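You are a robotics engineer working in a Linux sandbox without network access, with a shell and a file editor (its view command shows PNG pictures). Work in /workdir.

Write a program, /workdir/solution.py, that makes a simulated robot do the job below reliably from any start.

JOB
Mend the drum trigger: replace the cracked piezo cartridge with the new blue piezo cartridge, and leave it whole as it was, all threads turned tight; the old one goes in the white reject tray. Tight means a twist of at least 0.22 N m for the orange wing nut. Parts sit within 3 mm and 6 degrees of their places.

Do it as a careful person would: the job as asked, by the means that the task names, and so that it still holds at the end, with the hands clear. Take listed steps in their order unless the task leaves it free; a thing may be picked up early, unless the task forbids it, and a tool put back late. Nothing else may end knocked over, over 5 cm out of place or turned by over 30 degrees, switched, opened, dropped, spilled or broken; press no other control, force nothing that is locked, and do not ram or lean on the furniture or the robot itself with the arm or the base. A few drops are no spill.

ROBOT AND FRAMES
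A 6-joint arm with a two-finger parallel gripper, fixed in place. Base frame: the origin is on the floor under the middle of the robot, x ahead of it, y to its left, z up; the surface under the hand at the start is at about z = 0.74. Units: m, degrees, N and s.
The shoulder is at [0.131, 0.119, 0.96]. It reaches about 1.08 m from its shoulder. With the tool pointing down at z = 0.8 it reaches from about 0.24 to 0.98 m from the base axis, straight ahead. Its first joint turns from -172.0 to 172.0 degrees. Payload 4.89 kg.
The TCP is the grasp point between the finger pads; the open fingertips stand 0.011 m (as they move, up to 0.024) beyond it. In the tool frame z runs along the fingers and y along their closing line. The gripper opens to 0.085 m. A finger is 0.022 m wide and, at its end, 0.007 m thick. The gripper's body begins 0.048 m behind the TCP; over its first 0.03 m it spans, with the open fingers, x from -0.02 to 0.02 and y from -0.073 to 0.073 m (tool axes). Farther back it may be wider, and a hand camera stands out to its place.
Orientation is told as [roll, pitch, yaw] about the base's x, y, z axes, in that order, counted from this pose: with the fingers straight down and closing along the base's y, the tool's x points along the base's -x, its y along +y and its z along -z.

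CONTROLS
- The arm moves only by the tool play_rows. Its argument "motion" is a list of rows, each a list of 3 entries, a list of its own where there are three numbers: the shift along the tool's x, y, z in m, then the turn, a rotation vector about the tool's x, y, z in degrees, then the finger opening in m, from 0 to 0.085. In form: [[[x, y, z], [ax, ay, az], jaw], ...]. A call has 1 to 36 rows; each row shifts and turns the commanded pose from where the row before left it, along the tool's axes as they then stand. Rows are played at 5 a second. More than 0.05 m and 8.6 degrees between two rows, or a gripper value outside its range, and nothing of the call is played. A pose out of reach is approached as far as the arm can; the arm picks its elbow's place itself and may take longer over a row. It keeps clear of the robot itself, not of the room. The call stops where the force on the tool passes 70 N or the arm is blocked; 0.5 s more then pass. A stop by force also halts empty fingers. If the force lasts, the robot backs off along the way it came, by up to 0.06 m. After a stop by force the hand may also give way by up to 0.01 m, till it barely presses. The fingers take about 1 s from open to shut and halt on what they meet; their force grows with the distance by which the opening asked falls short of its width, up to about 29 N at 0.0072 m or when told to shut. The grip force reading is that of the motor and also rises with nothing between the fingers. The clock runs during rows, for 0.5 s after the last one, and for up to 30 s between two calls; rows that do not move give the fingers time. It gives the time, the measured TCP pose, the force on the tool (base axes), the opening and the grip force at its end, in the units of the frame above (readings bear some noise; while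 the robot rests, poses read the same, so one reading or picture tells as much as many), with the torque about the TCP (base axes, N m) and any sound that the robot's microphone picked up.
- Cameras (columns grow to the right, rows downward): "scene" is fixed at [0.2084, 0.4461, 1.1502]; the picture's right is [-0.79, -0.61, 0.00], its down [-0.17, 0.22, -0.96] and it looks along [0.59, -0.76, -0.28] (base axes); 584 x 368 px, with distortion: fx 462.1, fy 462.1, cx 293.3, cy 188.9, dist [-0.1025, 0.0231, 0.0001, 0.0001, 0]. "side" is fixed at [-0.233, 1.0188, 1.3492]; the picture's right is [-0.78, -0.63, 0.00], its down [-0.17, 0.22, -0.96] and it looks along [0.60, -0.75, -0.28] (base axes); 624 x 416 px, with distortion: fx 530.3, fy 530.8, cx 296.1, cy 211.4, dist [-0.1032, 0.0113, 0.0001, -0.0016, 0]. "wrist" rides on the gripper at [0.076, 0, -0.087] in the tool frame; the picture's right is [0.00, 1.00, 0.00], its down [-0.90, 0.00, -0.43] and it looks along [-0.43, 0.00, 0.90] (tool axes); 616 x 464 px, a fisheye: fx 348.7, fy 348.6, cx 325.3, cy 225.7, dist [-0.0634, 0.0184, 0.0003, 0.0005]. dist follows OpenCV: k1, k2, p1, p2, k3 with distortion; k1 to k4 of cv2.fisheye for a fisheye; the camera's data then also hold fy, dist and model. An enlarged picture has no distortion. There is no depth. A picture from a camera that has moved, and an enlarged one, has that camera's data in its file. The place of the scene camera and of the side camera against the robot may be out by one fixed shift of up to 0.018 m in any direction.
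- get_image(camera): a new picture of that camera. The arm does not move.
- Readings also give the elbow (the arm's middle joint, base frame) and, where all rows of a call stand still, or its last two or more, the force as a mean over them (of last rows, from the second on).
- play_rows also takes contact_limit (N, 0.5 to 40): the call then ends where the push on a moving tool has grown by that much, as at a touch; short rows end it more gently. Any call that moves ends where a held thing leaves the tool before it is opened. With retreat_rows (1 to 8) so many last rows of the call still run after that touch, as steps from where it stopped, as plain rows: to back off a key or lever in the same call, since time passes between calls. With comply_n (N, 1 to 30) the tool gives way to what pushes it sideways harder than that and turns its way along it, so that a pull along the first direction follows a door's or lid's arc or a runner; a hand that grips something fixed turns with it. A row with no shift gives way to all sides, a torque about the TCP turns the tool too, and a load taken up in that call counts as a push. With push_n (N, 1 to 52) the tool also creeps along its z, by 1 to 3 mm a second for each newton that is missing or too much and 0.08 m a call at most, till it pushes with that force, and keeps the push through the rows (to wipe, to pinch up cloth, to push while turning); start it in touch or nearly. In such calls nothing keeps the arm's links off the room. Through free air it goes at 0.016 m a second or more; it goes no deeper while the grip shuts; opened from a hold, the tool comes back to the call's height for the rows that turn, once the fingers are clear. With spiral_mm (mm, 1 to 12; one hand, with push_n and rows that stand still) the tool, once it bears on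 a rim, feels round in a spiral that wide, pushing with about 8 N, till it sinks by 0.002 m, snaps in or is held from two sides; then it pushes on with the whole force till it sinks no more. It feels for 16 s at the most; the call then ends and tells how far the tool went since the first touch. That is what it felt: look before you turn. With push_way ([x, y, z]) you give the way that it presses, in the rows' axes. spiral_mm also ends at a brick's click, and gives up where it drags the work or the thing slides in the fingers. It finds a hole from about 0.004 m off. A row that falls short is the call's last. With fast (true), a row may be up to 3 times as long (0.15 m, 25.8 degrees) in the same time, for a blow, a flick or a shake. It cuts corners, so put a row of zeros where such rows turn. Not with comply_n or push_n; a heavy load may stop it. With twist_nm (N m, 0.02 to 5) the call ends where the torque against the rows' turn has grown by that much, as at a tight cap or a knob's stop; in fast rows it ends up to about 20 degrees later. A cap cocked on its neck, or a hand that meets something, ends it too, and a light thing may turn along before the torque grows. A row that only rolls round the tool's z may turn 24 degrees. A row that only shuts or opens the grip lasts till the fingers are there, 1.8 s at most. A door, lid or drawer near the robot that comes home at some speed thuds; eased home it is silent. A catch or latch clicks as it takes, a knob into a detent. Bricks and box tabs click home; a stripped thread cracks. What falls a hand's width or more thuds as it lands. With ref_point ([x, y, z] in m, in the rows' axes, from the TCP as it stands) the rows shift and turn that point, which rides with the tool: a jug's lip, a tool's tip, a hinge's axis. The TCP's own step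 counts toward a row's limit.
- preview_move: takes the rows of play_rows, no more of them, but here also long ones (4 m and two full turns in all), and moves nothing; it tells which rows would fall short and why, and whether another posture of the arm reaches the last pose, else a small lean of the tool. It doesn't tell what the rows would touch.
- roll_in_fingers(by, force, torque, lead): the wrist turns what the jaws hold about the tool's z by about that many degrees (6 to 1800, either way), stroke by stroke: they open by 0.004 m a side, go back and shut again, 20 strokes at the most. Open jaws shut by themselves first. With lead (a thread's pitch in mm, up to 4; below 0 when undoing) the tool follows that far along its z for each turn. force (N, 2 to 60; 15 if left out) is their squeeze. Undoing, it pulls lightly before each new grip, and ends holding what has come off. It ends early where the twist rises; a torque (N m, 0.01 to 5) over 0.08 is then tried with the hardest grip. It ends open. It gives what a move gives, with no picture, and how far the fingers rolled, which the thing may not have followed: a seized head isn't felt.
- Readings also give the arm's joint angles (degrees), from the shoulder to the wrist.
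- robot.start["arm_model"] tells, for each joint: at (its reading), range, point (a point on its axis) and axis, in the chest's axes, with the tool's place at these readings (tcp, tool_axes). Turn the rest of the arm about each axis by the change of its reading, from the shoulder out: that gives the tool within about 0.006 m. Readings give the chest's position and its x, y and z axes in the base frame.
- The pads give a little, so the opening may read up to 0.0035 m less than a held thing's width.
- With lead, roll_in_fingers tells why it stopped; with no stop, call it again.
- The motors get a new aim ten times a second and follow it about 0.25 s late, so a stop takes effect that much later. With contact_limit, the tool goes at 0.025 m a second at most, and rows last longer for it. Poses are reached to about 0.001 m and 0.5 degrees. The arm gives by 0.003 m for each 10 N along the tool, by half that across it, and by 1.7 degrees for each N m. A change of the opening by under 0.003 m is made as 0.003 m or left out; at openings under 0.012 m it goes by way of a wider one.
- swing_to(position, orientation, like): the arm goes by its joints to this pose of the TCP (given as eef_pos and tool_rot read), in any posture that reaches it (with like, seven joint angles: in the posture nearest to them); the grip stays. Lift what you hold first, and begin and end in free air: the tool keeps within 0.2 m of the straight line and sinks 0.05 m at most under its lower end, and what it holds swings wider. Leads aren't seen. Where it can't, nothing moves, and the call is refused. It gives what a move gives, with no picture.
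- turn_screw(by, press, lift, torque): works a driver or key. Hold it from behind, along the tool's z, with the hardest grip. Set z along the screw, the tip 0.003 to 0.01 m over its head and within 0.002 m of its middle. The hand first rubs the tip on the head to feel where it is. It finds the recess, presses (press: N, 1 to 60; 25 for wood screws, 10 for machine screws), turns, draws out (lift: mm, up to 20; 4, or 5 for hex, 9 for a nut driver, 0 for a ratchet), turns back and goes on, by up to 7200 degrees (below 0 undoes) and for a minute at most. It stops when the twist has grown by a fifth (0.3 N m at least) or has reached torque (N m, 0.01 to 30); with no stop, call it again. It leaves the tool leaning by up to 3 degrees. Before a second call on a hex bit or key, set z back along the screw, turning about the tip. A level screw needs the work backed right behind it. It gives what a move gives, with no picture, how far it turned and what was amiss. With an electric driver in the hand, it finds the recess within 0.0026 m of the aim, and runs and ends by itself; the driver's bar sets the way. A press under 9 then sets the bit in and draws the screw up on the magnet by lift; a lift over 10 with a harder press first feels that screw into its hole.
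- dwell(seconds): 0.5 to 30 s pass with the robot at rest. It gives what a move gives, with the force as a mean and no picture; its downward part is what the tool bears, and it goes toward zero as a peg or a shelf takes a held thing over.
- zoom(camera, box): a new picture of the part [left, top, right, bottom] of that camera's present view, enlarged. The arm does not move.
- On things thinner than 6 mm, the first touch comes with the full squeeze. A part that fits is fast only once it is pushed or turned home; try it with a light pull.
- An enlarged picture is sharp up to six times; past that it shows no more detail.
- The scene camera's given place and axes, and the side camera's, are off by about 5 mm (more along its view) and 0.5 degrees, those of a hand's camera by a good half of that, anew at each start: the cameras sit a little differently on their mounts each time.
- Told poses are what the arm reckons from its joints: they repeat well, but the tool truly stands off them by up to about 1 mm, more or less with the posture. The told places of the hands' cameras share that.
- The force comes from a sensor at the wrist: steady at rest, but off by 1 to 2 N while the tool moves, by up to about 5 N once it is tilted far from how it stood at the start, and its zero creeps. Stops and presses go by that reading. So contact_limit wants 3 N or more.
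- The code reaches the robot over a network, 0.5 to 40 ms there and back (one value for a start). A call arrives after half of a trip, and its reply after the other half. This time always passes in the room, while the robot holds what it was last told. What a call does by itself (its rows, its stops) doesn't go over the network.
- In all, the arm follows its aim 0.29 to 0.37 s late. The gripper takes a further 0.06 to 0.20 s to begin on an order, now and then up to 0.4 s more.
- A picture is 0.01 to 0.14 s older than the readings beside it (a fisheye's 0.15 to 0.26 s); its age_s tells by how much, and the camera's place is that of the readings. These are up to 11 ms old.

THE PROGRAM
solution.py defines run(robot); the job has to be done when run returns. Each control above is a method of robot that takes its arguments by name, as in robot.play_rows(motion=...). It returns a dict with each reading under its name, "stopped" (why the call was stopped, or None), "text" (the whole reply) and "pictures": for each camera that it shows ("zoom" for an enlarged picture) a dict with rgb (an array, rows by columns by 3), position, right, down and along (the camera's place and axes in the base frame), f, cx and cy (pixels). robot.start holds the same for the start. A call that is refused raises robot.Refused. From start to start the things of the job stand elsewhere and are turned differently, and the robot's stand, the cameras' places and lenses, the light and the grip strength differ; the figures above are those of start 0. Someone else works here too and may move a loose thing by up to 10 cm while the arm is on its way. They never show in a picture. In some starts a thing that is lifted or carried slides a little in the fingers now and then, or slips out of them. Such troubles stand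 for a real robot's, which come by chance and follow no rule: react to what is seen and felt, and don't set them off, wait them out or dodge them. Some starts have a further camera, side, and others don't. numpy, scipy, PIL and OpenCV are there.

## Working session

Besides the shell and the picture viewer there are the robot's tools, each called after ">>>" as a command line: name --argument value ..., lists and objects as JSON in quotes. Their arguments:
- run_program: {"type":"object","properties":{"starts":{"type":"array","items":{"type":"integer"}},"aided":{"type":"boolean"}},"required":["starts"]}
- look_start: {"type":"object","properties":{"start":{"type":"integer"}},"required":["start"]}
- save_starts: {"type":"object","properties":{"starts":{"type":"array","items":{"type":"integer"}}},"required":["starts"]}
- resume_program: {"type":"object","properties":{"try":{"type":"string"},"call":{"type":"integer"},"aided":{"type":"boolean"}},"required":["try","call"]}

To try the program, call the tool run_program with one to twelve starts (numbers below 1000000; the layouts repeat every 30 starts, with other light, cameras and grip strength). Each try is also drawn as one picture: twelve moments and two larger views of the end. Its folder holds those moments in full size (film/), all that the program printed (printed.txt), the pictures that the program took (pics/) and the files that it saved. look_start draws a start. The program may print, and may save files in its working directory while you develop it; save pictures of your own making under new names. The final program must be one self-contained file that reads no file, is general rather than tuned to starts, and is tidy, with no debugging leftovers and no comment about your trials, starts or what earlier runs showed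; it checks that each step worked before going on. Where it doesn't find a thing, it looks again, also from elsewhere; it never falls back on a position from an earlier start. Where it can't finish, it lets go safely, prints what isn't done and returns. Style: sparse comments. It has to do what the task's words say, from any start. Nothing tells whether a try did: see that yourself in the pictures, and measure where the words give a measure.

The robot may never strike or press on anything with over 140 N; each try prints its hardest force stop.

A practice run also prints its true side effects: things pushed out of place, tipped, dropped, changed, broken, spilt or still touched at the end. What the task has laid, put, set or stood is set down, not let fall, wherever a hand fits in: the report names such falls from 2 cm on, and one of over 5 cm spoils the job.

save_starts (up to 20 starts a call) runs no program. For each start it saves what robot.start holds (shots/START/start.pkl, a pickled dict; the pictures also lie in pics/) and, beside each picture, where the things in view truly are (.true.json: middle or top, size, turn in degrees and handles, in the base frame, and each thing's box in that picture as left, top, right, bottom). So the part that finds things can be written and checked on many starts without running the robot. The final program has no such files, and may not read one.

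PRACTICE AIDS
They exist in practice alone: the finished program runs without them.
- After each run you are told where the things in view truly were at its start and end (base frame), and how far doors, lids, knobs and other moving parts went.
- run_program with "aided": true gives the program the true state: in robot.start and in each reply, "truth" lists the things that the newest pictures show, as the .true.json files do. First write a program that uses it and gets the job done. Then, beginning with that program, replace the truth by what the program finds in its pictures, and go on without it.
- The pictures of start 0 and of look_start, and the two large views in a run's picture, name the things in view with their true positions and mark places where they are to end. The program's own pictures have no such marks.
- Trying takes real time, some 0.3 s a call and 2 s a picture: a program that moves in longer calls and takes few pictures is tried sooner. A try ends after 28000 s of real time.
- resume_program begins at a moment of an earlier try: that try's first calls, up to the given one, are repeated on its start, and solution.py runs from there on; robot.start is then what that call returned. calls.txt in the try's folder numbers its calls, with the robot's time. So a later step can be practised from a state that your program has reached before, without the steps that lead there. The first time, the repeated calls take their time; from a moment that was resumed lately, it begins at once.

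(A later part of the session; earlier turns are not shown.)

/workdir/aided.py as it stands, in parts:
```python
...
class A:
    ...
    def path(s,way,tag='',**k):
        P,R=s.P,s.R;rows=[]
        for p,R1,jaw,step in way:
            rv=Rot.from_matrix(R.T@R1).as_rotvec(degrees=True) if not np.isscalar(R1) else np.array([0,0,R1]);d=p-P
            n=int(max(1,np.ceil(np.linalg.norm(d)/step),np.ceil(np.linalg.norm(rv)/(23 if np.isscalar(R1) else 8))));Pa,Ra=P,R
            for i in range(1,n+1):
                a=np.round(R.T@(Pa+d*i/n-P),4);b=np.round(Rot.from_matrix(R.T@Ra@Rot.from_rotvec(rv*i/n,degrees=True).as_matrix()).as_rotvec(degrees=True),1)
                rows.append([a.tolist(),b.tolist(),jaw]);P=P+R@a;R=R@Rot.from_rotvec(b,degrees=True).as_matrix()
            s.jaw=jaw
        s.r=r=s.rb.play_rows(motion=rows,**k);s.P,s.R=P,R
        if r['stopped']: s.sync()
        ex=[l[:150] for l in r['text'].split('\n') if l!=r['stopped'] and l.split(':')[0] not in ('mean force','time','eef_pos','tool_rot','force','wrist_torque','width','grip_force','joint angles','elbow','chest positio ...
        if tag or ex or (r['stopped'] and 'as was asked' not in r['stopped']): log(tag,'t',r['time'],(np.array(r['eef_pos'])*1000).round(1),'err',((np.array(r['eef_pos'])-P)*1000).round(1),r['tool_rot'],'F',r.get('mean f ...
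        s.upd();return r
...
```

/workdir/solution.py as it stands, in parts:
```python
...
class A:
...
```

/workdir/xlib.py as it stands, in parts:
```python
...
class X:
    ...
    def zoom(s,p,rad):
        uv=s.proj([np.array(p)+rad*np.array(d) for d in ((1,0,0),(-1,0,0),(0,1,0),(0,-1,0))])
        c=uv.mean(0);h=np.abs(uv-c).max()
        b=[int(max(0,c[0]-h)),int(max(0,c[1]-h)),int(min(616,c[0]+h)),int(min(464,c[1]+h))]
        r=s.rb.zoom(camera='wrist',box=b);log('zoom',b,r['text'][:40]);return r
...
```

>>> run_program --starts '[3,4,5,6,7,8]' --aided true

```text
start 3: the program ran to its end; ended at 366 s after 161 calls; force stops 0; side effects: none; picture: runs/009_start3/film.png
truly, at the start (base frame, m): blue piezo cartridge middle [0.551, -0.206, 0.757], turned 124.0 degrees; yellow cushion cap middle [0.715, -0.09, 0.784], turned -90.0 degrees; strike plate middle [0.715, -0.09, 0.798], turned -90.0 degrees; black rubber pad middle [0.715, -0.09, 0.809], turned -90.0 degrees; orange wing nut middle [0.715, -0.018, 0.825], turned -90.0 degrees; orange wing nut middle [0.715, -0.162, 0.825], turned -90.0 degrees; cracked piezo cartridge middle [0.715, -0.09, 0.771], turned -90.0 degrees; scrap top [0.745, -0.315, 0.753], turned -90.0 degrees
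truly, at the end (base frame, m): blue piezo cartridge middle [0.716, -0.089, 0.771], turned 131.0 degrees; yellow cushion cap middle [0.717, -0.089, 0.784], turned -92.0 degrees; strike plate middle [0.651, -0.043, 0.765], turned -95.0 degrees; black rubber pad middle [0.755, 0.14, 0.756], turned -90.0 degrees; orange wing nut middle [0.63, 0.002, 0.758], turned -114.0 degrees; orange wing nut middle [0.63, 0.051, 0.758], turned -112.0 degrees; cracked piezo cartridge middle [0.745, -0.314, 0.761], turned -90.0 degrees; scrap top [0.745, -0.315, 0.753], turned -90.0 degrees; trigger base middle [0.715, -0.09, 0.791], turned -90.0 degrees; repair board middle [0.685, -0.09, 0.744], turned -90.0 degrees; white reject tray middle [0.745, -0.315, 0.76], turned -90.0 degrees; trigger leaflet middle [1.031, -0.068, 0.873], turned -79.0 degrees; blue cloth middle [0.771, -0.121, 0.523], its own corners [[0.702, 0.06, 0.516], [0.864, 0.003, 0.516], [0.799, -0.289, 0.516], [0.661, -0.237, 0.518]], 49% lying open

start 4: the program ran to its end; ended at 460 s after 222 calls; force stops 0; side effects: none; picture: runs/009_start4/film.png
truly, at the start (base frame, m): blue piezo cartridge middle [0.578, -0.035, 0.755], turned -137.0 degrees; yellow cushion cap middle [0.765, 0.06, 0.784], turned -90.0 degrees; strike plate middle [0.765, 0.06, 0.798], turned -90.0 degrees; black rubber pad middle [0.765, 0.06, 0.809], turned -90.0 degrees; orange wing nut middle [0.764, 0.132, 0.825], turned -90.0 degrees; orange wing nut middle [0.765, -0.012, 0.825], turned -90.0 degrees; cracked piezo cartridge middle [0.765, 0.06, 0.771], turned -90.0 degrees; scrap top [0.673, -0.184, 0.753], turned -18.0 degrees; trigger base middle [0.765, 0.06, 0.791], turned -90.0 degrees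; repair board middle [0.735, 0.06, 0.744], turned -90.0 degrees
truly, at the end (base frame, m): blue piezo cartridge middle [0.764, 0.06, 0.771], turned -54.0 degrees; yellow cushion cap middle [0.765, 0.061, 0.784], turned -80.0 degrees; strike plate middle [0.765, 0.06, 0.798], turned -90.0 degrees; black rubber pad middle [0.764, 0.059, 0.809], turned -90.0 degrees; orange wing nut middle [0.763, 0.132, 0.831], turned -90.0 degrees; orange wing nut middle [0.764, -0.012, 0.831], turned -90.0 degrees; cracked piezo cartridge middle [0.672, -0.183, 0.761], turned -90.0 degrees; scrap top [0.673, -0.184, 0.753], turned -18.0 degrees; trigger base middle [0.764, 0.06, 0.791], turned -90.0 degrees; repair board middle [0.735, 0.06, 0.744], turned -90.0 degrees; white reject tray middle [0.673, -0.184, 0.76], turned -18.0 degrees; trigger leaflet middle [1.104, 0.032, 0.873], turned -98.0 degrees; blue cloth middle [0.821, 0.029, 0.523], its own corners [[0.752, 0.211, 0.516], [0.914, 0.153, 0.516], [0.849, -0.139, 0.516], [0.711, -0.087, 0.518]], 49% lying open

start 5: the program ran to its end; ended at 418 s after 189 calls; force stops 0; side effects: none; picture: runs/009_start5/film.png
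truly, at the start (base frame, m): blue piezo cartridge middle [0.58, -0.274, 0.756], turned -117.0 degrees; strike plate middle [0.765, -0.09, 0.798], turned -90.0 degrees; black rubber pad middle [0.765, -0.09, 0.809], turned -90.0 degrees; orange wing nut middle [0.765, -0.018, 0.825], turned -90.0 degrees; orange wing nut middle [0.765, -0.162, 0.825], turned -90.0 degrees; scrap top [0.795, -0.315, 0.753], turned -90.0 degrees
truly, at the end (base frame, m): blue piezo cartridge middle [0.765, -0.09, 0.771], turned -33.0 degrees; strike plate middle [0.765, -0.09, 0.798], turned -89.0 degrees; black rubber pad middle [0.765, -0.089, 0.809], turned -90.0 degrees; orange wing nut middle [0.765, -0.018, 0.831], turned -90.0 degrees; orange wing nut middle [0.766, -0.162, 0.831], turned -90.0 degrees; cracked piezo cartridge middle [0.796, -0.314, 0.761], turned -90.0 degrees; scrap top [0.795, -0.315, 0.753], turned -90.0 degrees; trigger base middle [0.765, -0.09, 0.791], turned -89.0 degrees; repair board middle [0.735, -0.09, 0.744], turned -90.0 degrees; white reject tray middle [0.795, -0.315, 0.76], turned -90.0 degrees; trigger leaflet middle [1.077, -0.103, 0.873], turned -106.0 degrees

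start 6: the program ran to its end; ended at 399 s after 174 calls; force stops 0; side effects: none; picture: runs/009_start6/film.png
truly, at the start (base frame, m): blue piezo cartridge middle [0.641, -0.237, 0.757], turned -173.0 degrees; yellow cushion cap middle [0.715, -0.04, 0.784], turned -90.0 degrees; strike plate middle [0.715, -0.04, 0.798], turned -90.0 degrees; black rubber pad middle [0.715, -0.04, 0.809], turned -90.0 degrees; orange wing nut middle [0.715, 0.032, 0.825], turned -90.0 degrees; orange wing nut middle [0.716, -0.112, 0.825], turned -90.0 degrees; cracked piezo cartridge middle [0.715, -0.04, 0.771], turned -90.0 degrees; scrap top [0.745, -0.265, 0.753], turned -90.0 degrees; trigger base middle [0.715, -0.04, 0.791], turned -90.0 degrees; repair board middle [0.685, -0.04, 0.744], turned -90.0 degrees; white reject tray middle [0.745, -0.265, 0.76], turned -90.0 degrees
truly, at the end (base frame, m): blue piezo cartridge middle [0.715, -0.039, 0.771], turned -173.0 degrees; yellow cushion cap middle [0.715, -0.039, 0.784], turned -90.0 degrees; strike plate middle [0.714, -0.04, 0.798], turned -89.0 degrees; black rubber pad middle [0.715, -0.039, 0.809], turned -89.0 degrees; orange wing nut middle [0.714, 0.032, 0.831], turned -92.0 degrees; orange wing nut middle [0.716, -0.112, 0.831], turned -90.0 degrees; cracked piezo cartridge middle [0.746, -0.265, 0.761], turned -89.0 degrees; scrap top [0.745, -0.265, 0.753], turned -90.0 degrees; trigger base middle [0.715, -0.04, 0.791], turned -90.0 degrees; repair board middle [0.685, -0.04, 0.744], turned -90.0 degrees; white reject tray middle [0.745, -0.265, 0.76], turned -90.0 degrees; trigger leaflet middle [1.047, -0.023, 0.873], turned -80.0 degrees; blue cloth middle [0.771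, -0.071, 0.523], its own corners [[0.702, 0.11, 0.516], [0.864, 0.053, 0.516], [0.799, -0.239, 0.516], [0.661, -0.187, 0.518]], 49% lying open

start 7: the program ran to its end; ended at 404 s after 174 calls; force stops 0; side effects: none; picture: runs/009_start7/film.png
truly, at the start (base frame, m): blue piezo cartridge middle [0.561, -0.21, 0.757], turned 19.0 degrees; yellow cushion cap middle [0.715, -0.09, 0.784], turned -90.0 degrees; strike plate middle [0.715, -0.09, 0.798], turned -90.0 degrees; black rubber pad middle [0.715, -0.09, 0.809], turned -90.0 degrees; orange wing nut middle [0.715, -0.018, 0.825], turned -90.0 degrees; orange wing nut middle [0.716, -0.162, 0.825], turned -90.0 degrees; cracked piezo cartridge middle [0.715, -0.09, 0.771], turned -90.0 degrees; scrap top [0.745, -0.315, 0.753], turned -90.0 degrees; white reject tray middle [0.745, -0.315, 0.76], turned -90.0 degrees
truly, at the end (base frame, m): blue piezo cartridge middle [0.715, -0.09, 0.771], turned 18.0 degrees; yellow cushion cap middle [0.715, -0.09, 0.784], turned -90.0 degrees; strike plate middle [0.716, -0.09, 0.798], turned -90.0 degrees; black rubber pad middle [0.715, -0.09, 0.809], turned -90.0 degrees; orange wing nut middle [0.715, -0.018, 0.831], turned -90.0 degrees; orange wing nut middle [0.716, -0.162, 0.831], turned -89.0 degrees; cracked piezo cartridge middle [0.743, -0.316, 0.761], turned -90.0 degrees; scrap top [0.745, -0.315, 0.753], turned -90.0 degrees; trigger base middle [0.715, -0.09, 0.791], turned -90.0 degrees; repair board middle [0.685, -0.09, 0.744], turned -90.0 degrees; white reject tray middle [0.745, -0.315, 0.76], turned -90.0 degrees; trigger leaflet middle [1.039, -0.08, 0.873], turned -89.0 degrees; blue cloth middle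 [0.771, -0.121, 0.523], its own corners [[0.702, 0.06, 0.516], [0.864, 0.003, 0.516], [0.799, -0.289, 0.516], [0.661, -0.237, 0.518]], 49% lying open

start 8: the program ran to its end; ended at 391 s after 174 calls; force stops 0; side effects: none; picture: runs/009_start8/film.png
truly, at the start (base frame, m): blue piezo cartridge middle [0.597, -0.177, 0.748], turned -123.0 degrees; yellow cushion cap middle [0.815, -0.09, 0.784], turned -90.0 degrees; strike plate middle [0.815, -0.09, 0.798], turned -90.0 degrees; black rubber pad middle [0.815, -0.09, 0.809], turned -90.0 degrees; orange wing nut middle [0.815, -0.018, 0.825], turned -90.0 degrees; orange wing nut middle [0.816, -0.162, 0.825], turned -90.0 degrees; cracked piezo cartridge middle [0.815, -0.09, 0.771], turned -90.0 degrees; scrap top [0.845, -0.315, 0.753], turned -90.0 degrees
truly, at the end (base frame, m): blue piezo cartridge middle [0.815, -0.09, 0.771], turned -124.0 degrees; yellow cushion cap middle [0.815, -0.09, 0.784], turned -89.0 degrees; strike plate middle [0.816, -0.09, 0.798], turned -90.0 degrees; black rubber pad middle [0.816, -0.09, 0.809], turned -90.0 degrees; orange wing nut middle [0.815, -0.018, 0.831], turned -89.0 degrees; orange wing nut middle [0.816, -0.162, 0.831], turned -90.0 degrees; cracked piezo cartridge middle [0.844, -0.316, 0.761], turned -89.0 degrees; scrap top [0.845, -0.315, 0.753], turned -90.0 degrees; trigger base middle [0.815, -0.09, 0.791], turned -90.0 degrees; repair board middle [0.785, -0.09, 0.744], turned -90.0 degrees; white reject tray middle [0.845, -0.315, 0.76], turned -90.0 degrees; trigger leaflet middle [1.15, -0.062, 0.873], turned -80.0 degrees; blue cloth middle [0.871, -0.121, 0.523], its own corners [[0.802, 0.061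, 0.516], [0.964, 0.003, 0.516], [0.899, -0.289, 0.516], [0.761, -0.237, 0.518]], 49% lying open
```

```bash
cd /workdir; for d in $(ls -d runs/* | tail -6); do echo $d; grep -e '!!' -e cannot -e leaves -e sound -e left.the $d/log.txt | cut -c1-220; grep '^put nut' $d/log.txt | cut -c1-60|tail -2; done | head -90
```

```text
runs/009_start3
  !!SLID t 231.8 strike plate [-0.3  0.1 18.5  0. ] -> [-0.9 -0.  22.8  0. ] w 0.0439 [0.675, 0.161, 0.857]
  !!MOVED t 282.4 blue piezo cartridge [0.551, -0.206, 0.757] -> [0.574, -0.252, 0.757] 133.0 0
  !!MOVED t 284.4 blue piezo cartridge [0.574, -0.252, 0.757] -> [0.578, -0.26, 0.757] 134.0 0
  !!SLID t 288.9 blue piezo cartridge [ 55.1 -26.7  20.5   0. ] -> [ 54.5 -27.3 123.    0. ] w 0.0 [0.578, -0.26, 0.757]
  !!LOST blue piezo cartridge {'name': 'blue piezo cartridge', 'centre': [0.578, -0.26, 0.757], 'size': [0.034, 0.034, 0.017], 'yaw': 134.0, 'tilt': 0, 'foot_top_z': [0.749, 0.766]}
 t 342.9 [693.1  44.5 879.1] err [-21.9 134.5  -0.9] [-0.3, -0.1, 90.2] F [0.2, 0.0, 0.6] w 0.0151 0.9 stopped in row 5: the held thing left the tool; the commanded pose is now the measured one heard: thud
  !!SLID t 342.9 strike plate [ 0.2  0.2 18.4  0. ] -> [-55.3   7.6 126.2   0. ] w 0.0151 [0.686, 0.1, 0.753]
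  !!SLID t 344.9 strike plate [-55.3   7.6 126.2   0. ] -> [-245.7   36.3  123.     0. ] w 0.0 [0.686, 0.1, 0.753]
  !!LOST strike plate {'name': 'strike plate', 'centre': [0.686, 0.1, 0.753], 'size': [0.18, 0.044, 0.008], 'yaw': -89.0, 'tilt': 0, 'foot_top_z': [0.749, 0.757]}
 t 361.5 [714.7 -88.4 880. ] err [-0.3  1.6  0. ] [-0.2, -0.1, 90.0] F [-0.1, 0.1, 0.3] w 0.0104 1.0 stopped in row 7: the held thing left the tool; the commanded pose is now the measured one
  !!SLID t 361.5 strike plate [-0.6 -0.4 18.7  0. ] -> [-45.2  64.1 114.9 173. ] w 0.0104 [0.651, -0.043, 0.765]
  !!SLID t 362.7 strike plate [-45.2  64.1 114.9 173. ] -> [-92.7 128.  109.6 173. ] w 0.0 [0.651, -0.043, 0.765]
  !!LOST strike plate {'name': 'strike plate', 'centre': [0.651, -0.043, 0.765], 'size': [0.18, 0.044, 0.008], 'yaw': -95.0, 'tilt': 173, 'foot_top_z': [0.749, 0.78]}
cannot {'name': 'strike plate', 'centre': [0.651, -0.043, 0.765], 'size': [0.18, 0.044, 0.008], 'yaw': -95.0, 'tilt': 173, 'foot_top_z': [0.749, 0.78]}
put nut0 want 776.3 t 99.0 [ 6.304e+02 -3.000e-01  7.763e+02
put nut1 want 776.2 t 198.1 [629.4  50.  776.2] err [-0.6  0
runs/009_start4
  !!SLID t 207.0 black rubber pad [-1.   0.3 18.   0. ] -> [-1.1  1.  20.5  0. ] w 0.0343 [0.763, 0.06, 0.859]
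 t 326.1 [644.8 279.9 880.5] err [-0.2 -0.1  0.5] [0.0, 0.0, 89.9] F [-0.7, 0.2, -1.1] w 0.0293 1.1 stopped in row 11: the held thing left the tool; the commanded pose is now the measured on
  !!SLID t 326.1 yellow cushion cap [ 0.5  0.5 17.6  1. ] -> [-1.000e-01  8.000e-01  1.225e+02  0.000e+00] w 0.0293 [0.644, 0.28, 0.758]
  !!SLID t 328.6 yellow cushion cap [-1.000e-01  8.000e-01  1.225e+02  0.000e+00] -> [-219.9  120.2  122.4    0. ] w 0.0 [0.644, 0.28, 0.758]
  !!LOST yellow cushion cap {'name': 'yellow cushion cap', 'centre': [0.644, 0.28, 0.758], 'size': [0.044, 0.044, 0.018], 'yaw': -79.0, 'tilt': 0, 'foot_top_z': [0.749, 0.767]}
  !!MOVED t 335.9 yellow cushion cap [0.644, 0.28, 0.758] -> [0.642, 0.316, 0.759] -78.0 1
  !!MOVED t 338.1 yellow cushion cap [0.642, 0.316, 0.759] -> [0.642, 0.358, 0.758] -81.0 0
  !!SLID t 342.7 yellow cushion cap [-78.2   2.4  16.6   0. ] -> [-78.4   1.9 121.5   0. ] w 0.0 [0.642, 0.358, 0.758]
  !!LOST yellow cushion cap {'name': 'yellow cushion cap', 'centre': [0.642, 0.358, 0.758], 'size': [0.044, 0.044, 0.018], 'yaw': -81.0, 'tilt': 0, 'foot_top_z': [0.749, 0.767]}
 t 376.8 [725.7 309.6 825. ] err [ -0.3  -0.4 -55. ] [-0.3, -0.1, 89.9] F [-0.1, 0.1, -1.0] w 0.0264 1.5 stopped in row 6: the held thing left the tool; the commanded pose is now the measured one
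  !!SLID t 376.8 strike plate [-0.5  0.7 18.7  0. ] -> [-0.3  1.1 72.   0. ] w 0.0264 [0.725, 0.31, 0.753]
  !!SLID t 379.2 strike plate [-0.3  1.1 72.   0. ] -> [-249.4   39.6  127.9    0. ] w 0.0 [0.725, 0.31, 0.753]
  !!LOST strike plate {'name': 'strike plate', 'centre': [0.725, 0.31, 0.753], 'size': [0.18, 0.044, 0.008], 'yaw': -89.0, 'tilt': 0, 'foot_top_z': [0.749, 0.757]}
put nut0 want 848.1 t 439.5 [764.6 132.7 857.6] err [ 0.3  0
put nut1 want 847.9 t 458.2 [764.4 -11.8 847.9] err [-0.6  0
runs/009_start5
put nut0 want 848.0 t 397.6 [764.5 -18.7 848.8] err [-0.2  0
put nut1 want 848.4 t 415.9 [ 765.  -162.5  857.8] err [-0.1
runs/009_start6
put nut0 want 849.3 t 377.5 [715.3  31.7 858.5] err [ 0.2 -0
put nut1 want 849.1 t 396.6 [ 716.6 -111.5  858. ] err [ 0.1
runs/009_start7
put nut0 want 848.3 t 383.0 [714.7 -18.6 848.1] err [-0.2 -0
put nut1 want 849.0 t 401.8 [ 715.6 -164.4  858.4] err [-0.1
runs/009_start8
put nut0 want 848.5 t 370.5 [814.9 -19.2 857.1] err [ 0.  -0
put nut1 want 848.1 t 388.9 [ 815.8 -161.7  848.8] err [ 0.1
```

```bash
cd /workdir
mkdir -p src && cat > src/a_head.py <<'E'
"""Replaces the cracked piezo cartridge of a drum trigger, guided by the wrist camera and by touch."""
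import cv2
import numpy as np
from scipy.spatial import ConvexHull
from scipy.spatial.transform import Rotation

MM = 0.001
UP = np.array([0.0, 0.0, 1.0])
TOOL_DOWN = np.diag([-1.0, 1.0, -1.0])


class Setback(Exception):
    """A step went wrong and may be tried again."""


class GiveUp(Exception):
    """The job cannot be carried on."""


# ---------------------------------------------------------------- poses

def unit(v):
    v = np.asarray(v, float)
    return v / np.maximum(np.linalg.norm(v, axis=-1, keepdims=True), 1e-12)


def turn(vector):
    """Rotation matrix of a rotation vector in degrees."""
    return cv2.Rodrigues(np.radians(np.asarray(vector, float)))[0]


def turn_vector(matrix):
    return Rotation.from_matrix(matrix).as_rotvec(degrees=True)


def pose(place=(0, 0, 0), axes=None):
    out = np.eye(4)
    out[:3, 3] = place
    if axes is not None:
        out[:3, :3] = axes
    return out


def inverse(frame):
    return pose(-frame[:3, 3] @ frame[:3, :3], frame[:3, :3].T)


def apply(frame, points):
    return np.asarray(points) @ frame[:3, :3].T + frame[:3, 3]


def shifted(frame, by):
    return pose(frame[:3, 3] + by, frame[:3, :3])


def at_height(frame, z):
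    return shifted(frame, UP * (z - frame[2, 3]))


def lean_onto(axis):
    """The shortest rotation vector that takes the vertical onto axis."""
    return unit(np.cross(UP, axis) + [0, 1e-9, 0]) * np.degrees(np.arccos(np.clip(axis[2], -1, 1)))


def tilt_of(frame):
    return np.degrees(np.arccos(np.clip(frame[2, 2], -1, 1)))


def heading(vector):
    return np.degrees(np.arctan2(vector[1], vector[0]))


def wrap(angle, period=360.0):
    return (angle + period / 2) % period - period / 2


def level(place, yaw=0.0):
    return pose(place, turn(UP * yaw))


def tool_pose(place, yaw, lean=(0, 0, 0)):
    return pose(place, turn(lean) @ turn(UP * yaw) @ TOOL_DOWN)


def wrist_yaw(tool):
    """The tool's yaw, counted so that it never passes the wrist's stop, and its distance from that stop."""
    upright = turn(-lean_onto(-tool[:3, 2])) @ tool[:3, :3]
    middle = heading(tool[:3, 3]) - 12
    off = wrap(heading(-upright[:, 0]) - middle)
    return middle + off, 175 - abs(off)


def between(start, end, share):
    yaw = wrist_yaw(start)[0] * (1 - share) + wrist_yaw(end)[0] * share
    lean = lean_onto(-start[:3, 2]) * (1 - share) + lean_onto(-end[:3, 2]) * share
    return tool_pose(start[:3, 3] * (1 - share) + end[:3, 3] * share, yaw, lean)


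def finger_reach(opening):
    """How far the fingertips stand beyond the TCP."""
    return np.interp(opening, np.array([16, 30, 40, 50, 65, 85]) * MM,
                     np.array([23.9, 23.2, 21.9, 20.6, 17.4, 10.6]) * MM)


E
cat > src/b_arm.py <<'E'
# ---------------------------------------------------------------- arm

class Arm:
    """Turns absolute poses into rows and keeps track of the commanded pose."""

    def __init__(self, robot):
        self.robot = robot
        self.state = robot.start
        self.aim = self.tool
        self.jaw = 0.085
        self.holding = False

    @property
    def tool(self):
        axes = Rotation.from_euler("xyz", self.state["tool_rot"], degrees=True).as_matrix()
        return pose(self.state["eef_pos"], axes @ TOOL_DOWN)

    @property
    def width(self):
        return self.state["width"]

    @property
    def force(self):
        return np.array(self.state.get("mean force", self.state["force"]))

    def leg(self, start, end, jaw=None, step=0.03):
        """Waypoints, one for each row, from start to end."""
        swing = np.linalg.norm(lean_onto(-end[:3, 2]) - lean_onto(-start[:3, 2]))
        roll = abs(wrist_yaw(end)[0] - wrist_yaw(start)[0])
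        count = max(1, np.linalg.norm(end[:3, 3] - start[:3, 3]) / step, (swing + roll) / 7.5)
        count = int(np.ceil(count - 1e-6))
        jaw = self.jaw if jaw is None else jaw
        return [(between(start, end, (i + 1) / count), jaw) for i in range(count)]

    def play(self, waypoints, **limits):
        """Plays the waypoints; returns why the arm stopped short of the last one, or None."""
        for first in range(0, len(waypoints), 36):
            rows, track = [], [self.aim]
            for goal, jaw in waypoints[first:first + 36]:
                move = inverse(track[-1]) @ goal
                shift, spin = np.round(move[:3, 3], 4), np.round(turn_vector(move[:3, :3]), 1)
                rows.append([shift.tolist(), spin.tolist(), round(float(jaw), 4)])
                track.append(track[-1] @ pose(shift, turn(spin)))
                self.jaw = jaw
            self.state = self.robot.play_rows(motion=rows, **limits)
            stop = self.state["stopped"] or ("out of reach" if "out of reach" in self.state["text"] else None)
            self.aim = self.tool if stop else track[-1]
            if stop and "left the tool" in stop:
                raise Setback("the part slipped out of the fingers")
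            if stop:
                return stop
        return None

    def move(self, *goals, jaw=None, step=0.03, rest=0, **limits):
        waypoints, start = [], self.aim
        for goal in goals:
            waypoints += self.leg(start, goal, jaw, step)
            start = goal
        return self.play(waypoints + waypoints[-1:] * rest, **limits)

    def go(self, *goals, **options):
        """A move through free air, which has to arrive."""
        stop = self.move(*goals, **options)
        if stop:
            raise Setback("the arm did not arrive: " + stop)

    def set_jaw(self, jaw):
        self.play([(self.aim, jaw)])

    def settle(self, goal, within=0.35 * MM):
        """Goes to goal and takes out the error that the joints leave."""
        self.go(goal, rest=2)
        for _ in range(4):
            miss = goal[:3, 3] - self.tool[:3, 3]
            twist = turn_vector(goal[:3, :3] @ self.tool[:3, :3].T)
            if np.linalg.norm(miss[:2]) < within and np.linalg.norm(twist) < 0.35:
                break
            self.go(pose(self.aim[:3, 3] + 0.8 * miss, turn(0.8 * twist) @ self.aim[:3, :3]), rest=2)


E
cat > exp.py <<'E'
import pickle
LOG=open('log.txt','w')
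def log(*a): print(*a,file=LOG,flush=True)
def run(robot):
    a=Arm(robot);rng=np.random.default_rng(0)
    e=lambda g:((a.tool[:3,3]-g[:3,3])*1000).round(1).tolist()+turn_vector(a.tool[:3,:3]@g[:3,:3].T).round(1).tolist()
    for i in range(10):
        g=tool_pose([.7+rng.uniform(-.03,.03),rng.uniform(-.1,.1),.90],90)
        a.go(shifted(g,[-.06,0,0]),g);e0=e(g);a.go(g,rest=2);e1=e(g);t=a.state['time']
        a.settle(g);e2=e(g);t=a.state['time']-t
        a.move(shifted(a.aim,[0,0,-.012]),step=.003,contact_limit=4)
        log(e0[:3],e1,e2,round(t),e(shifted(g,[0,0,-.012])))
    D=[]
    def shot(name,p,rad,yaw,lean=(0,0,0),h=.075):
        T=tool_pose(p,yaw,lean);T=T@pose([-.022,0,-h])
        if a.move(at_height(a.aim,max(a.aim[2,3],T[2,3],.9)),at_height(T,max(T[2,3],.9)),T,rest=2,jaw=.085): log('stop',name,yaw,lean,a.state['stopped'])
        w=robot.get_image(camera='wrist') if not D else None
        if w: D.append(('w',w,a.state));log(list(w.keys()))
        c=D[0][1]['pictures']['wrist'];A=np.array([[0,1,0],[-0.9027,0,-0.4301],[-0.4301,0,0.9027]])
        q=A@(apply(inverse(a.tool),p)-[.076,0,-.087]);th=np.arctan2(np.hypot(*q[:2]),q[2]);uv=unit(q[:2])*th*c['f']+[c['cx'],c['cy']];hw=max(52,rad/np.linalg.norm(q)*c['f'])
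        r=robot.zoom(camera='wrist',box=[int(max(0,uv[0]-hw)),int(max(0,uv[1]-hw)),int(min(616,uv[0]+hw)),int(min(464,uv[1]+hw))]);D.append((name,r,a.state))
    for yaw,lean,h in ((90,(0,0,0),.11),(0,(0,0,0),.11),(-90,(0,0,0),.11),(0,(0,-20,0),.12),(-150,(0,0,0),.16),(0,(0,0,0),.18)):
        shot('base',np.array([.765,-.09,.78]),.11,yaw,lean,h)
    for name,p,rad in (('ring',[.765,-.09,.765],.03),('stud',[.765,-.018,.81],.035),('nut',[.66,-.06,.758],.025),('new',[.605,-.114,.757],.028),('cap',[.63,.081,.758],.032),('plate',[.721,.14,.753],.1),('pad',[.801,.139,.756],.1),('tray',[.795,-.315,.76],.075)):
        for yaw,lean in ((90,(0,0,0)),(0,(0,-20,0)),(-90,(0,0,0))):
            shot(name,np.array(p),rad,yaw,lean,.11 if name=='ring' else .075)
    pickle.dump(D,open('D.pkl','wb'))
E
cat src/a_head.py src/b_arm.py exp.py > solution.py; tail -2 runs/007_start0/calls.txt
```

```text
162 326.9 s zoom
163 327.0 s zoom
```

>>> resume_program --try "007_start0" --call 160 --aided true

```text
start 0: the program ran to its end; ended at 583 s after 127 calls; force stops 0; side effects: none; picture: runs/010_start0/film.png
truly, at the start (base frame, m): blue piezo cartridge middle [0.605, -0.114, 0.757], turned 25.0 degrees; yellow cushion cap middle [0.765, -0.09, 0.784], turned -90.0 degrees; strike plate middle [0.765, -0.09, 0.798], turned -90.0 degrees; black rubber pad middle [0.765, -0.09, 0.809], turned -90.0 degrees; orange wing nut middle [0.765, -0.018, 0.825], turned -90.0 degrees; orange wing nut middle [0.766, -0.162, 0.825], turned -90.0 degrees; cracked piezo cartridge middle [0.765, -0.09, 0.771], turned -90.0 degrees; scrap top [0.795, -0.315, 0.753], turned -90.0 degrees; trigger base middle [0.765, -0.09, 0.791], turned -90.0 degrees; repair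 board middle [0.735, -0.09, 0.744], turned -90.0 degrees; white reject tray middle [0.795, -0.315, 0.76], turned -90.0 degrees
truly, at the end (base frame, m): blue piezo cartridge middle [0.605, -0.114, 0.757], turned 25.0 degrees; yellow cushion cap middle [0.63, 0.081, 0.758], turned -90.0 degrees; strike plate middle [0.721, 0.14, 0.753], turned -90.0 degrees; black rubber pad middle [0.801, 0.139, 0.756], turned -90.0 degrees; orange wing nut middle [0.661, -0.002, 0.758], turned -84.0 degrees; orange wing nut middle [0.66, -0.06, 0.758], turned 95.0 degrees; cracked piezo cartridge middle [0.796, -0.315, 0.761], turned -90.0 degrees; scrap top [0.795, -0.315, 0.753], turned -90.0 degrees; white reject tray middle [0.795, -0.315, 0.76], turned -90.0 degrees; trigger base middle [0.765, -0.09, 0.791], turned -90.0 degrees; repair board middle [0.735, -0.09, 0.744], turned -90.0 degrees; black tray middle [0.84, -0.51, 0.527], turned -90.0 degrees; trigger leaflet middle [1.099, -0.116, 0.873], turned -83.0 degrees; blue cloth middle [0.821, -0.121, 0.523], its own corners [[0.752, 0.061, 0.516], [0.914, 0.003, 0.516], [0.849, -0.289, 0.516], [0.711, -0.237, 0.518]], 49% lying open
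```

```bash
cd /workdir; d=$(ls -d runs/* | tail -1); echo $d; cat $d/log.txt
```

```text
runs/010_start0
[-0.0, -0.5, 0.8] [-0.2, -0.4, 0.8, 0.2, -0.1, -0.2] [0.2, -0.3, -0.2, 0.2, -0.1, -0.2] 6 [-0.0, -0.2, -0.6, 0.2, -0.1, -0.2]
[0.0, 0.1, 0.6] [-0.4, -0.1, 0.3, 0.2, -0.1, -0.2] [-0.4, -0.3, 0.3, 0.2, -0.1, -0.2] 6 [-0.2, -0.2, 0.0, 0.2, -0.1, -0.2]
[-1.0, -0.2, 1.5] [-1.1, -0.4, 1.7, 0.2, -0.1, -0.2] [0.6, -0.5, -0.5, -0.1, 0.3, -0.2] 6 [0.6, -0.4, -0.6, -0.1, 0.3, -0.2]
[0.1, -0.5, 0.8] [-0.2, -0.2, 0.8, 0.2, -0.1, -0.2] [-0.2, -0.2, 0.8, 0.2, -0.1, -0.2] 1 [-0.2, -0.2, 0.9, 0.2, -0.1, -0.2]
[-0.3, -0.3, 1.5] [-0.4, -0.3, 1.4, 0.2, -0.1, -0.2] [0.5, 0.1, 0.0, 0.2, -0.2, -0.0] 6 [0.6, -0.1, -0.1, 0.2, -0.2, -0.0]
[0.0, -0.6, 0.6] [-0.2, -0.5, 0.6, 0.2, -0.2, -0.0] [-0.7, 0.3, -0.3, -0.1, 0.2, -0.0] 6 [-0.6, 0.2, 0.4, -0.1, 0.2, -0.0]
[-0.5, -0.0, 0.9] [-0.0, -0.2, 0.7, 0.2, -0.2, -0.0] [-0.0, -0.2, 0.6, 0.2, -0.2, -0.0] 1 [-0.0, -0.1, 0.4, 0.3, -0.2, -0.0]
[-0.4, -0.0, 0.7] [-0.4, -0.2, 0.5, 0.2, -0.2, -0.0] [-0.3, -0.1, 0.4, -0.1, 0.2, -0.0] 3 [-0.4, -0.1, 0.0, -0.1, 0.2, -0.0]
[-0.2, -0.4, 0.9] [-0.2, -0.4, 1.1, 0.5, -0.0, -0.1] [-0.2, -0.1, 0.0, -0.2, 0.0, -0.1] 2 [0.1, -0.2, 0.3, -0.2, 0.1, -0.1]
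[-0.3, -0.0, 0.8] [-0.5, -0.2, 1.0, 0.3, 0.1, -0.1] [-0.5, -0.2, 0.1, -0.1, -0.2, -0.1] 6 [-0.2, -0.1, 0.1, -0.1, -0.2, -0.1]
['stopped', 'text', 'taken', 'truth', 'pictures']
```

```bash
cd /workdir
cat > src/c_shapes.py <<'E'
# ---------------------------------------------------------------- shapes, in mm about each thing's middle

def ring(radius, z, x=0.0, count=32):
    angle = np.arange(count) * 2 * np.pi / count
    return np.c_[x + radius * np.cos(angle), radius * np.sin(angle), np.full(count, float(z))]


def lathe(*profile, x=0.0):
    return np.vstack([ring(radius, z, x) for radius, z in profile])


def box(low, high, bevel=0.0):
    corners = np.array([[x, y, z] for x in (-1, 1) for y in (-1, 1) for z in (-1, 1)])
    middle, half = np.add(low, high) / 2, np.subtract(high, low) / 2
    return np.vstack([middle + corners * (half - bevel * (1 - axis)) for axis in np.eye(3)])


def rounded_outline(half_x, half_y, radius, z):
    arc = ring(radius, z, count=24) @ turn(UP * 7.5)
    return arc + np.sign(arc) * [half_x - radius, half_y - radius, 0]


class Shape:
    """Convex pieces and lines drawn on them, with sample points along all edges."""

    def __init__(self, pieces, lines=(), spacing=2.0, sharp=60):
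        self.pieces, self.planes, samples = [], [], []
        for index, corners in enumerate(pieces):
            corners = np.unique(np.round(corners, 6), axis=0)
            hull = ConvexHull(corners)
            self.pieces.append(corners * MM)
            self.planes.append(np.unique(np.round(hull.equations, 5), axis=0) * [1, 1, 1, MM])
            for face, others in enumerate(hull.neighbors):
                for k, other in enumerate(others):
                    one, two = hull.equations[[face, other], :3]
                    if face < other and one @ two < 0.99999:
                        a, b = corners[np.delete(hull.simplices[face], k)]
                        samples += self.along(a, b, spacing, one, two, one @ two < np.cos(np.radians(sharp)), index)
        for loop, normal in lines:
            for a, b in zip(loop, np.roll(loop, 1, axis=0)):
                samples += self.along(a, b, spacing, normal, normal, True, -1)
        columns = [np.array(column) for column in zip(*samples)]
        self.points, self.tangents, self.face_a, self.face_b, self.crease, self.owner = columns
        self.corners = np.vstack(self.pieces)
        self.size = np.ptp(self.corners, axis=0)
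        self.radius = np.linalg.norm(self.corners, axis=1).max()
        self.body = self.fill()

    @staticmethod
    def along(a, b, spacing, *tags):
        count = max(1, int(round(np.linalg.norm(b - a) / spacing)))
        return [((a + (b - a) * (i + 0.5) / count) * MM, unit(b - a), *tags) for i in range(count)]

    def contains(self, points, margin=0.0):
        inside = np.zeros(len(points), bool)
        for planes in self.planes:
            inside |= (points @ planes[:, :3].T + planes[:, 3]).max(axis=1) < margin
        return inside

    def fill(self, pitch=4 * MM):
        """A cloud of points over the outside of the shape."""
        axes = [np.linspace(low, high, int((high - low) / pitch) + 2)
                for low, high in zip(self.corners.min(axis=0), self.corners.max(axis=0))]
        grid = np.stack(np.meshgrid(*axes), -1).reshape(-1, 3)
        cloud = np.vstack([self.corners, self.points, grid[self.contains(grid, 1e-5) & ~self.contains(grid, -pitch)]])
        return cloud[np.unique(np.round(cloud / (pitch / 2)), axis=0, return_index=True)[1]]

    def blocks(self, eye, points, owner=None):
        """Which points the shape hides from eye; all in the shape's own frame."""
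        hidden = np.zeros(len(points), bool)
        rays = points - eye
        for index, planes in enumerate(self.planes):
            rate = rays @ planes[:, :3].T
            when = -(planes[:, :3] @ eye + planes[:, 3]) / np.where(np.abs(rate) < 1e-12, 1e-12, rate)
            enter = np.where(rate < 0, when, 0).max(axis=1)
            leave = np.where(rate < 0, 9, when).min(axis=1)
            hit = (enter < leave) & (enter < 1 - 0.4 * MM / np.linalg.norm(rays, axis=1))
            hidden |= hit if owner is None else hit & (owner != index)
        return hidden


def bar(width, height):
    holes = [(ring(3.75, side * height / 2, x, 16), side * UP) for x in (-72, 72) for side in (-1, 1)]
    return Shape([box((-90, -width / 2, -height / 2), (90, width / 2, height / 2))], holes, spacing=3)


def gripper_shape(opening):
    """The gripper's outline in the tool frame."""
    gap, tip = opening / MM / 2, finger_reach(opening) / MM
    pieces = [box((-21, -45, -130), (21, 45, -47))]
    for side in (-1, 1):
        pieces.append(box((-11.3, gap - 0.2, tip - 38), (11.3, gap + 8, tip + 0.3)) * [1, side, 1])
        link = [box((-12, gap + 4, tip - 20), (12, gap + 13, tip - 18)),
                box((-15, gap + 4, tip - 50), (15, gap + 33, tip - 36))]
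        pieces.append(np.vstack(link) * [1, side, 1])
        link = [box((-20, gap + 2, tip - 50), (20, gap + 33, tip - 36)), box((-20, 4, -90), (20, 74, -80))]
        pieces.append(np.vstack(link) * [1, side, 1])
    return Shape(pieces, spacing=5)


STUD_X, STUD_TOP, FLOOR_TOP = 72 * MM, 84 * MM, 14 * MM
BASE = Shape([box((-96, -40, 0), (96, 40, 14), 1.0), lathe((21.5, 14), (21.5, 18))]
             + [lathe((10, 14), (10, 44), (9, 45), x=x) for x in (-72, 72)]
             + [lathe((3, 45), (3, 83), (2, 84), x=x) for x in (-72, 72)], spacing=3)
TRAY = Shape([np.vstack([rounded_outline(55, 45, 8, z) for z in (-11, 11)])], spacing=4)
CARTRIDGE = Shape([lathe((16, -8.5), (17, -7.5), (17, 7.5), (16, 8.5))],
                  [(ring(13.5, 8.5), UP), (ring(8.5, 8.5), UP)])
CAP = Shape([lathe((22, -9), (22, 7), (20, 9))], [(ring(18, -9), -UP)])
NUT = Shape([lathe((8, -9), (8, 3))] + [box((6, -2.5, -5), (18, 2.5, 9), 0.7) * [side, 1, 1] for side in (-1, 1)],
            [(ring(3.3, 3, count=16), UP), (ring(3.3, -9, count=16), -UP)], spacing=1.5)
PLATE, PAD = bar(44, 8), bar(36, 14)


E
cat > src/d_vision.py <<'E'
# ---------------------------------------------------------------- fitting shapes to pictures

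def camera_pose(picture):
    axes = np.column_stack([picture["right"], picture["down"], picture["along"]])
    return pose(picture["position"], Rotation.from_matrix(axes).as_matrix())


def to_pixels(lens, points):
    """Pixels of points given in the camera's frame."""
    if lens.get("model") == "fisheye":
        off = np.maximum(np.hypot(points[..., 0], points[..., 1]), 1e-9)
        angle = np.arctan2(off, points[..., 2])
        scale = angle * np.polyval([*lens["dist"][::-1], 1], angle ** 2) / off
    else:
        scale = 1 / np.maximum(points[..., 2], 0.01)
    return points[..., :2] * scale[..., None] * [lens["f"], lens.get("fy", lens["f"])] + [lens["cx"], lens["cy"]]


def sample(image, pixels):
    pixels = pixels.astype(np.float32)
    return cv2.remap(image, pixels[..., 0], pixels[..., 1], cv2.INTER_LINEAR, borderMode=cv2.BORDER_REPLICATE)


class View:
    """One picture of the wrist camera, with the poses of camera and gripper."""

    def __init__(self, picture, mount, tool, gripper):
        self.lens, self.tool, self.gripper = picture, tool, gripper
        self.told = camera_pose(picture)
        self.camera = self.told @ mount
        self.rgb = cv2.GaussianBlur(picture["rgb"].astype(np.float32), (0, 0), 0.9)
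        self.size = np.array(self.rgb.shape[1::-1])

    @property
    def eye(self):
        return self.camera[:3, 3]

    def project(self, points):
        return to_pixels(self.lens, (points - self.eye) @ self.camera[:3, :3])

    def frames(self, points):
        pixels = self.project(points)
        return ((pixels > 3) & (pixels < self.size - 4)).all(axis=-1)

    def hides(self, points, others):
        hidden = ~self.frames(points)
        for shape, frame in [(self.gripper, self.tool), *others]:
            back = inverse(frame)
            hidden |= shape.blocks(apply(back, self.eye), apply(back, points))
        return hidden


def visible_edges(view, shape, frame, others=(), outline_only=False):
    """Points on the edges that the view should show, with their directions and sideways normals."""
    eye = apply(inverse(frame), view.eye)
    rays = shape.points - eye
    front_a, front_b = (rays * shape.face_a).sum(axis=1) < 0, (rays * shape.face_b).sum(axis=1) < 0
    keep = front_a != front_b
    if not outline_only:
        keep |= shape.crease & front_a
    keep = np.flatnonzero(keep & (np.abs((unit(rays) * shape.tangents).sum(axis=1)) < 0.97))
    keep = keep[~shape.blocks(eye, shape.points[keep], shape.owner[keep])]
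    normals = unit(np.cross(shape.tangents[keep], rays[keep]))
    normals *= np.where((normals * (shape.face_a + shape.face_b)[keep]).sum(axis=1) < 0, -1, 1)[:, None]
    points, normals, tangents = apply(frame, shape.points[keep]), normals @ frame[:3, :3].T, shape.tangents[keep]
    shown = ~view.hides(points, others)
    return points[shown], (tangents @ frame[:3, :3].T)[shown], normals[shown]


def edge_offsets(view, points, tangents, normals, reach):
    """How far each point lies off the likeliest edge of the picture along its normal; nan where there is none."""
    if not len(points):
        return np.zeros(0)
    pixel = np.linalg.norm(points - view.eye, axis=1).mean() / view.lens["f"]
    count = int(np.ceil(reach / pixel)) + 2
    steps = np.arange(-count, count + 1) * pixel
    line = points[:, None] + normals[:, None] * steps[:, None]
    profile = sum(sample(view.rgb, view.project(line + tangents[:, None] * slide * pixel)) for slide in (-2, 0, 2)) / 3
    slope = np.linalg.norm(profile[:, 2:] - profile[:, :-2], axis=2) / np.sqrt(profile[:, 1:-1].sum(axis=2) + 60)
    before, middle, after = slope[:, :-2], slope[:, 1:-1], slope[:, 2:]
    peak = (middle > before) & (middle >= after) & (middle > EDGE_FLOOR)
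    merit = peak * np.sqrt(middle) * np.exp(-(steps[2:-2] / reach) ** 2)
    best = (np.arange(len(points)), merit.argmax(axis=1))
    fine = 0.5 * (before - after)[best] / np.minimum((before - 2 * middle + after)[best], -1e-9)
    return np.where(merit[best] > 0, steps[2:-2][best[1]] + fine * pixel, np.nan)


EDGE_FLOOR = 0.45


def nudged(frame, change):
    """The frame turned (radians) and shifted along the base's axes."""
    return pose(frame[:3, 3] + change[3:], turn(np.degrees(change[:3])) @ frame[:3, :3])


def difference(frame, other):
    return np.r_[np.radians(turn_vector(frame[:3, :3] @ other[:3, :3].T)), frame[:3, 3] - other[:3, 3]]


def belief(degrees, millimetres, axes=np.eye(3)):
    """Information matrix of a pose that is known this well about and along the given axes."""
    root = np.kron(np.eye(2), axes) / np.r_[np.radians(degrees) * np.ones(3), np.ones(3) * millimetres * MM]
    return root @ root.T


def robust_step(slopes, offsets, scale, information, pull):
    """Least-squares step that plays down offsets far beyond scale and weighs in a prior."""
    step = np.zeros(len(pull))
    for width in (2 * scale, scale, scale):
        weights = 1 / (1 + ((offsets - slopes @ step) / width) ** 2) ** 2 / (2 * scale) ** 2
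        step = np.linalg.solve((slopes.T * weights) @ slopes + information,
                               (slopes.T * weights) @ offsets + information @ pull)
    return step


def fit_edges(shape, frame, views, others=(), prior=None, reaches=(2.0, 1.2, 0.8, 0.5)):
    """Moves the shape onto the pictures' edges; returns its pose and the share of its edges that were found."""
    anchor, information = prior or (frame, belief(20, 20))
    for reach in np.array(reaches) * MM:
        slopes, offsets = [], []
        for view in views:
            points, tangents, normals = visible_edges(view, shape, frame, others)
            slopes.append(np.c_[np.cross(points - frame[:3, 3], normals), normals])
            offsets.append(edge_offsets(view, points, tangents, normals, reach))
        slopes, offsets = np.vstack(slopes), np.concatenate(offsets)
        found = ~np.isnan(offsets)
        step = robust_step(slopes[found], offsets[found], reach / 2, information, difference(anchor, frame))
        frame = nudged(frame, step)
    return frame, (np.abs(offsets - slopes @ step) < 0.4 * MM).sum() / max(len(offsets), 40)


def fit_mount(things, frame, views):
    """Fits the pose of a group of things together with the camera's true seat on the hand."""
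    mount, anchor = inverse(views[0].told) @ views[0].camera, frame
    information = np.zeros((12, 12))
    information[:6, :6], information[6:, 6:] = belief([0.1, 0.1, 20], [20, 20, 0.03]), belief(0.5, 5)
    for reach in np.array([4, 4, 3, 2, 2, 1.2, 0.8, 0.8, 0.5, 0.5]) * MM:
        slopes, offsets = [], []
        for view in views:
            placed = [(shape, frame @ seat) for shape, seat in things]
            for index, (shape, place) in enumerate(placed):
                points, tangents, normals = visible_edges(view, shape, place, placed[:index] + placed[index + 1:])
                axes = view.told[:3, :3]
                slopes.append(np.c_[np.cross(points - frame[:3, 3], normals), normals,
                                    -np.cross(points - view.eye, normals) @ axes, -normals @ axes])
                offsets.append(edge_offsets(view, points, tangents, normals, reach))
        slopes, offsets = np.vstack(slopes), np.concatenate(offsets)
        found = ~np.isnan(offsets)
        pull = np.r_[difference(anchor, frame), difference(np.eye(4), mount)]
        step = robust_step(slopes[found], offsets[found], reach / 2, information, pull)
        frame, mount = nudged(frame, step[:6]), nudged(mount, step[6:])
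        for view in views:
            view.camera = view.told @ mount
    return frame, mount, (np.abs(offsets - slopes @ step) < 0.4 * MM).mean()


E
cat > dev.py <<'E'
import glob,pickle,time
exec(''.join(open(f).read() for f in sorted(glob.glob('/workdir/src/[a-z]_*.py'))))
np.set_printoptions(precision=2,suppress=True,linewidth=160)
def draw(view,items,others=(),reach=0.5e-3,scale=1):
    im=cv2.resize(view.lens['rgb'][...,::-1].copy(),None,fx=scale,fy=scale,interpolation=cv2.INTER_CUBIC)
    for i,(sh,fr) in enumerate(items):
        p,t,n=visible_edges(view,sh,fr,list(others)+items[:i]+items[i+1:]);o=edge_offsets(view,p,t,n,reach)
        for uv,oo in zip(view.project(p),o):
            cv2.circle(im,tuple(int(c) for c in ((uv+.5)*scale-.5)*16),16,(0,255,0) if abs(oo)<.2e-3 else (255,0,0) if abs(oo)<.4e-3 else (255,0,255),-1,cv2.LINE_AA,4)
    return im
def sheet(ims,cols,out,cw=None):
    if cw: ims=[cv2.resize(a,(cw,a.shape[0]*cw//a.shape[1]),interpolation=cv2.INTER_AREA) for a in ims]
    W=max(a.shape[1] for a in ims);rows=[]
    for i in range(0,len(ims),cols):
        r=ims[i:i+cols];H=max(a.shape[0] for a in r)
        rows.append(np.hstack([np.pad(a,((0,H-a.shape[0]),(0,W-a.shape[1]),(0,0))) for a in r]+[np.zeros((H,W,3),np.uint8)]*(cols-len(r))))
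    cv2.imwrite(out,np.vstack(rows))
def ps(f): return '%s tilt %.1f yaw %.1f'%((f[:3,3]*1000).round(1),tilt_of(f),heading(f[:3,0]))
E
cat > t1.py <<'E'
exec(open('dev.py').read())
D=pickle.load(open('runs/010_start0/D.pkl','rb'))
def tool(st): return pose(st['eef_pos'],Rotation.from_euler('xyz',st['tool_rot'],degrees=True).as_matrix()@TOOL_DOWN)
G=gripper_shape(.085);V={}
for n,r,st in D[1:]: V.setdefault(n,[]).append(View(r['pictures']['zoom'],np.eye(4),tool(st),G))
t=time.time();B,M,s=fit_mount([(BASE,np.eye(4))],level([.765,-.09,.749],-90),V['base']);print(time.time()-t,ps(B),difference(M,np.eye(4))*np.r_[[57.3]*3,[1e3]*3],s)
for vs in V.values():
    for v in vs: v.camera=v.told@M
for v in V['base']: f,s=fit_edges(BASE,B,[v],prior=(B,belief([.1,.1,9],[9,9,.03])));print(ps(f),s)
O={}
for n,sh,p,y in (('nut',NUT,[.66,-.06,.758],95),('new',CARTRIDGE,[.605,-.114,.7575],0),('cap',CAP,[.63,.081,.758],0),('plate',PLATE,[.721,.14,.753],-90),('pad',PAD,[.801,.139,.756],-90),('tray',TRAY,[.795,-.315,.76],-90)):
    f,s=fit_edges(sh,level(p,y),V[n]);print(n,ps(f),round(s,2));O[n]=(sh,f)
O['ring']=O['stud']=O['base']=(BASE,B)
if __name__=='__main__':
  sheet([draw(V[n][i],[O[n]]) for n,i in (('nut',0),('nut',1),('new',1),('cap',1),('ring',1),('stud',1),('base',3),('tray',1),('pad',1))],3,'v/m.png')
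E
python t1.py
```

```text
0.18389177322387695 [765.  -89.9 749. ] tilt 0.1 yaw -89.8 [-0.1  -0.05 -0.19 -0.18 -1.23  3.96] 0.8169625246548323
[765. -90. 749.] tilt 0.0 yaw -89.7 0.8376288659793815
[765.2 -89.9 749. ] tilt 0.2 yaw -89.8 0.7963386727688787
[765.  -89.9 749. ] tilt 0.1 yaw -89.8 0.7860824742268041
[764.9 -90.  749. ] tilt 0.1 yaw -89.8 0.7454545454545455
[764.9 -89.8 749. ] tilt 0.1 yaw -89.8 0.8954545454545455
[764.9 -89.8 749. ] tilt 0.1 yaw -89.8 0.8458049886621315
nut [659.7 -59.4 757.2] tilt 0.1 yaw 94.9 0.93
new [ 605.1 -113.7  757.8] tilt 0.5 yaw 2.6 1.0
cap [630.1  81.5 758.6] tilt 0.2 yaw 0.5 1.0
plate [720.6 140.2 752.7] tilt 0.2 yaw -89.8 0.9
pad [800.6 139.3 755.4] tilt 0.2 yaw -89.9 0.83
tray [ 795.3 -314.7  759.5] tilt 0.2 yaw -90.2 0.88
```

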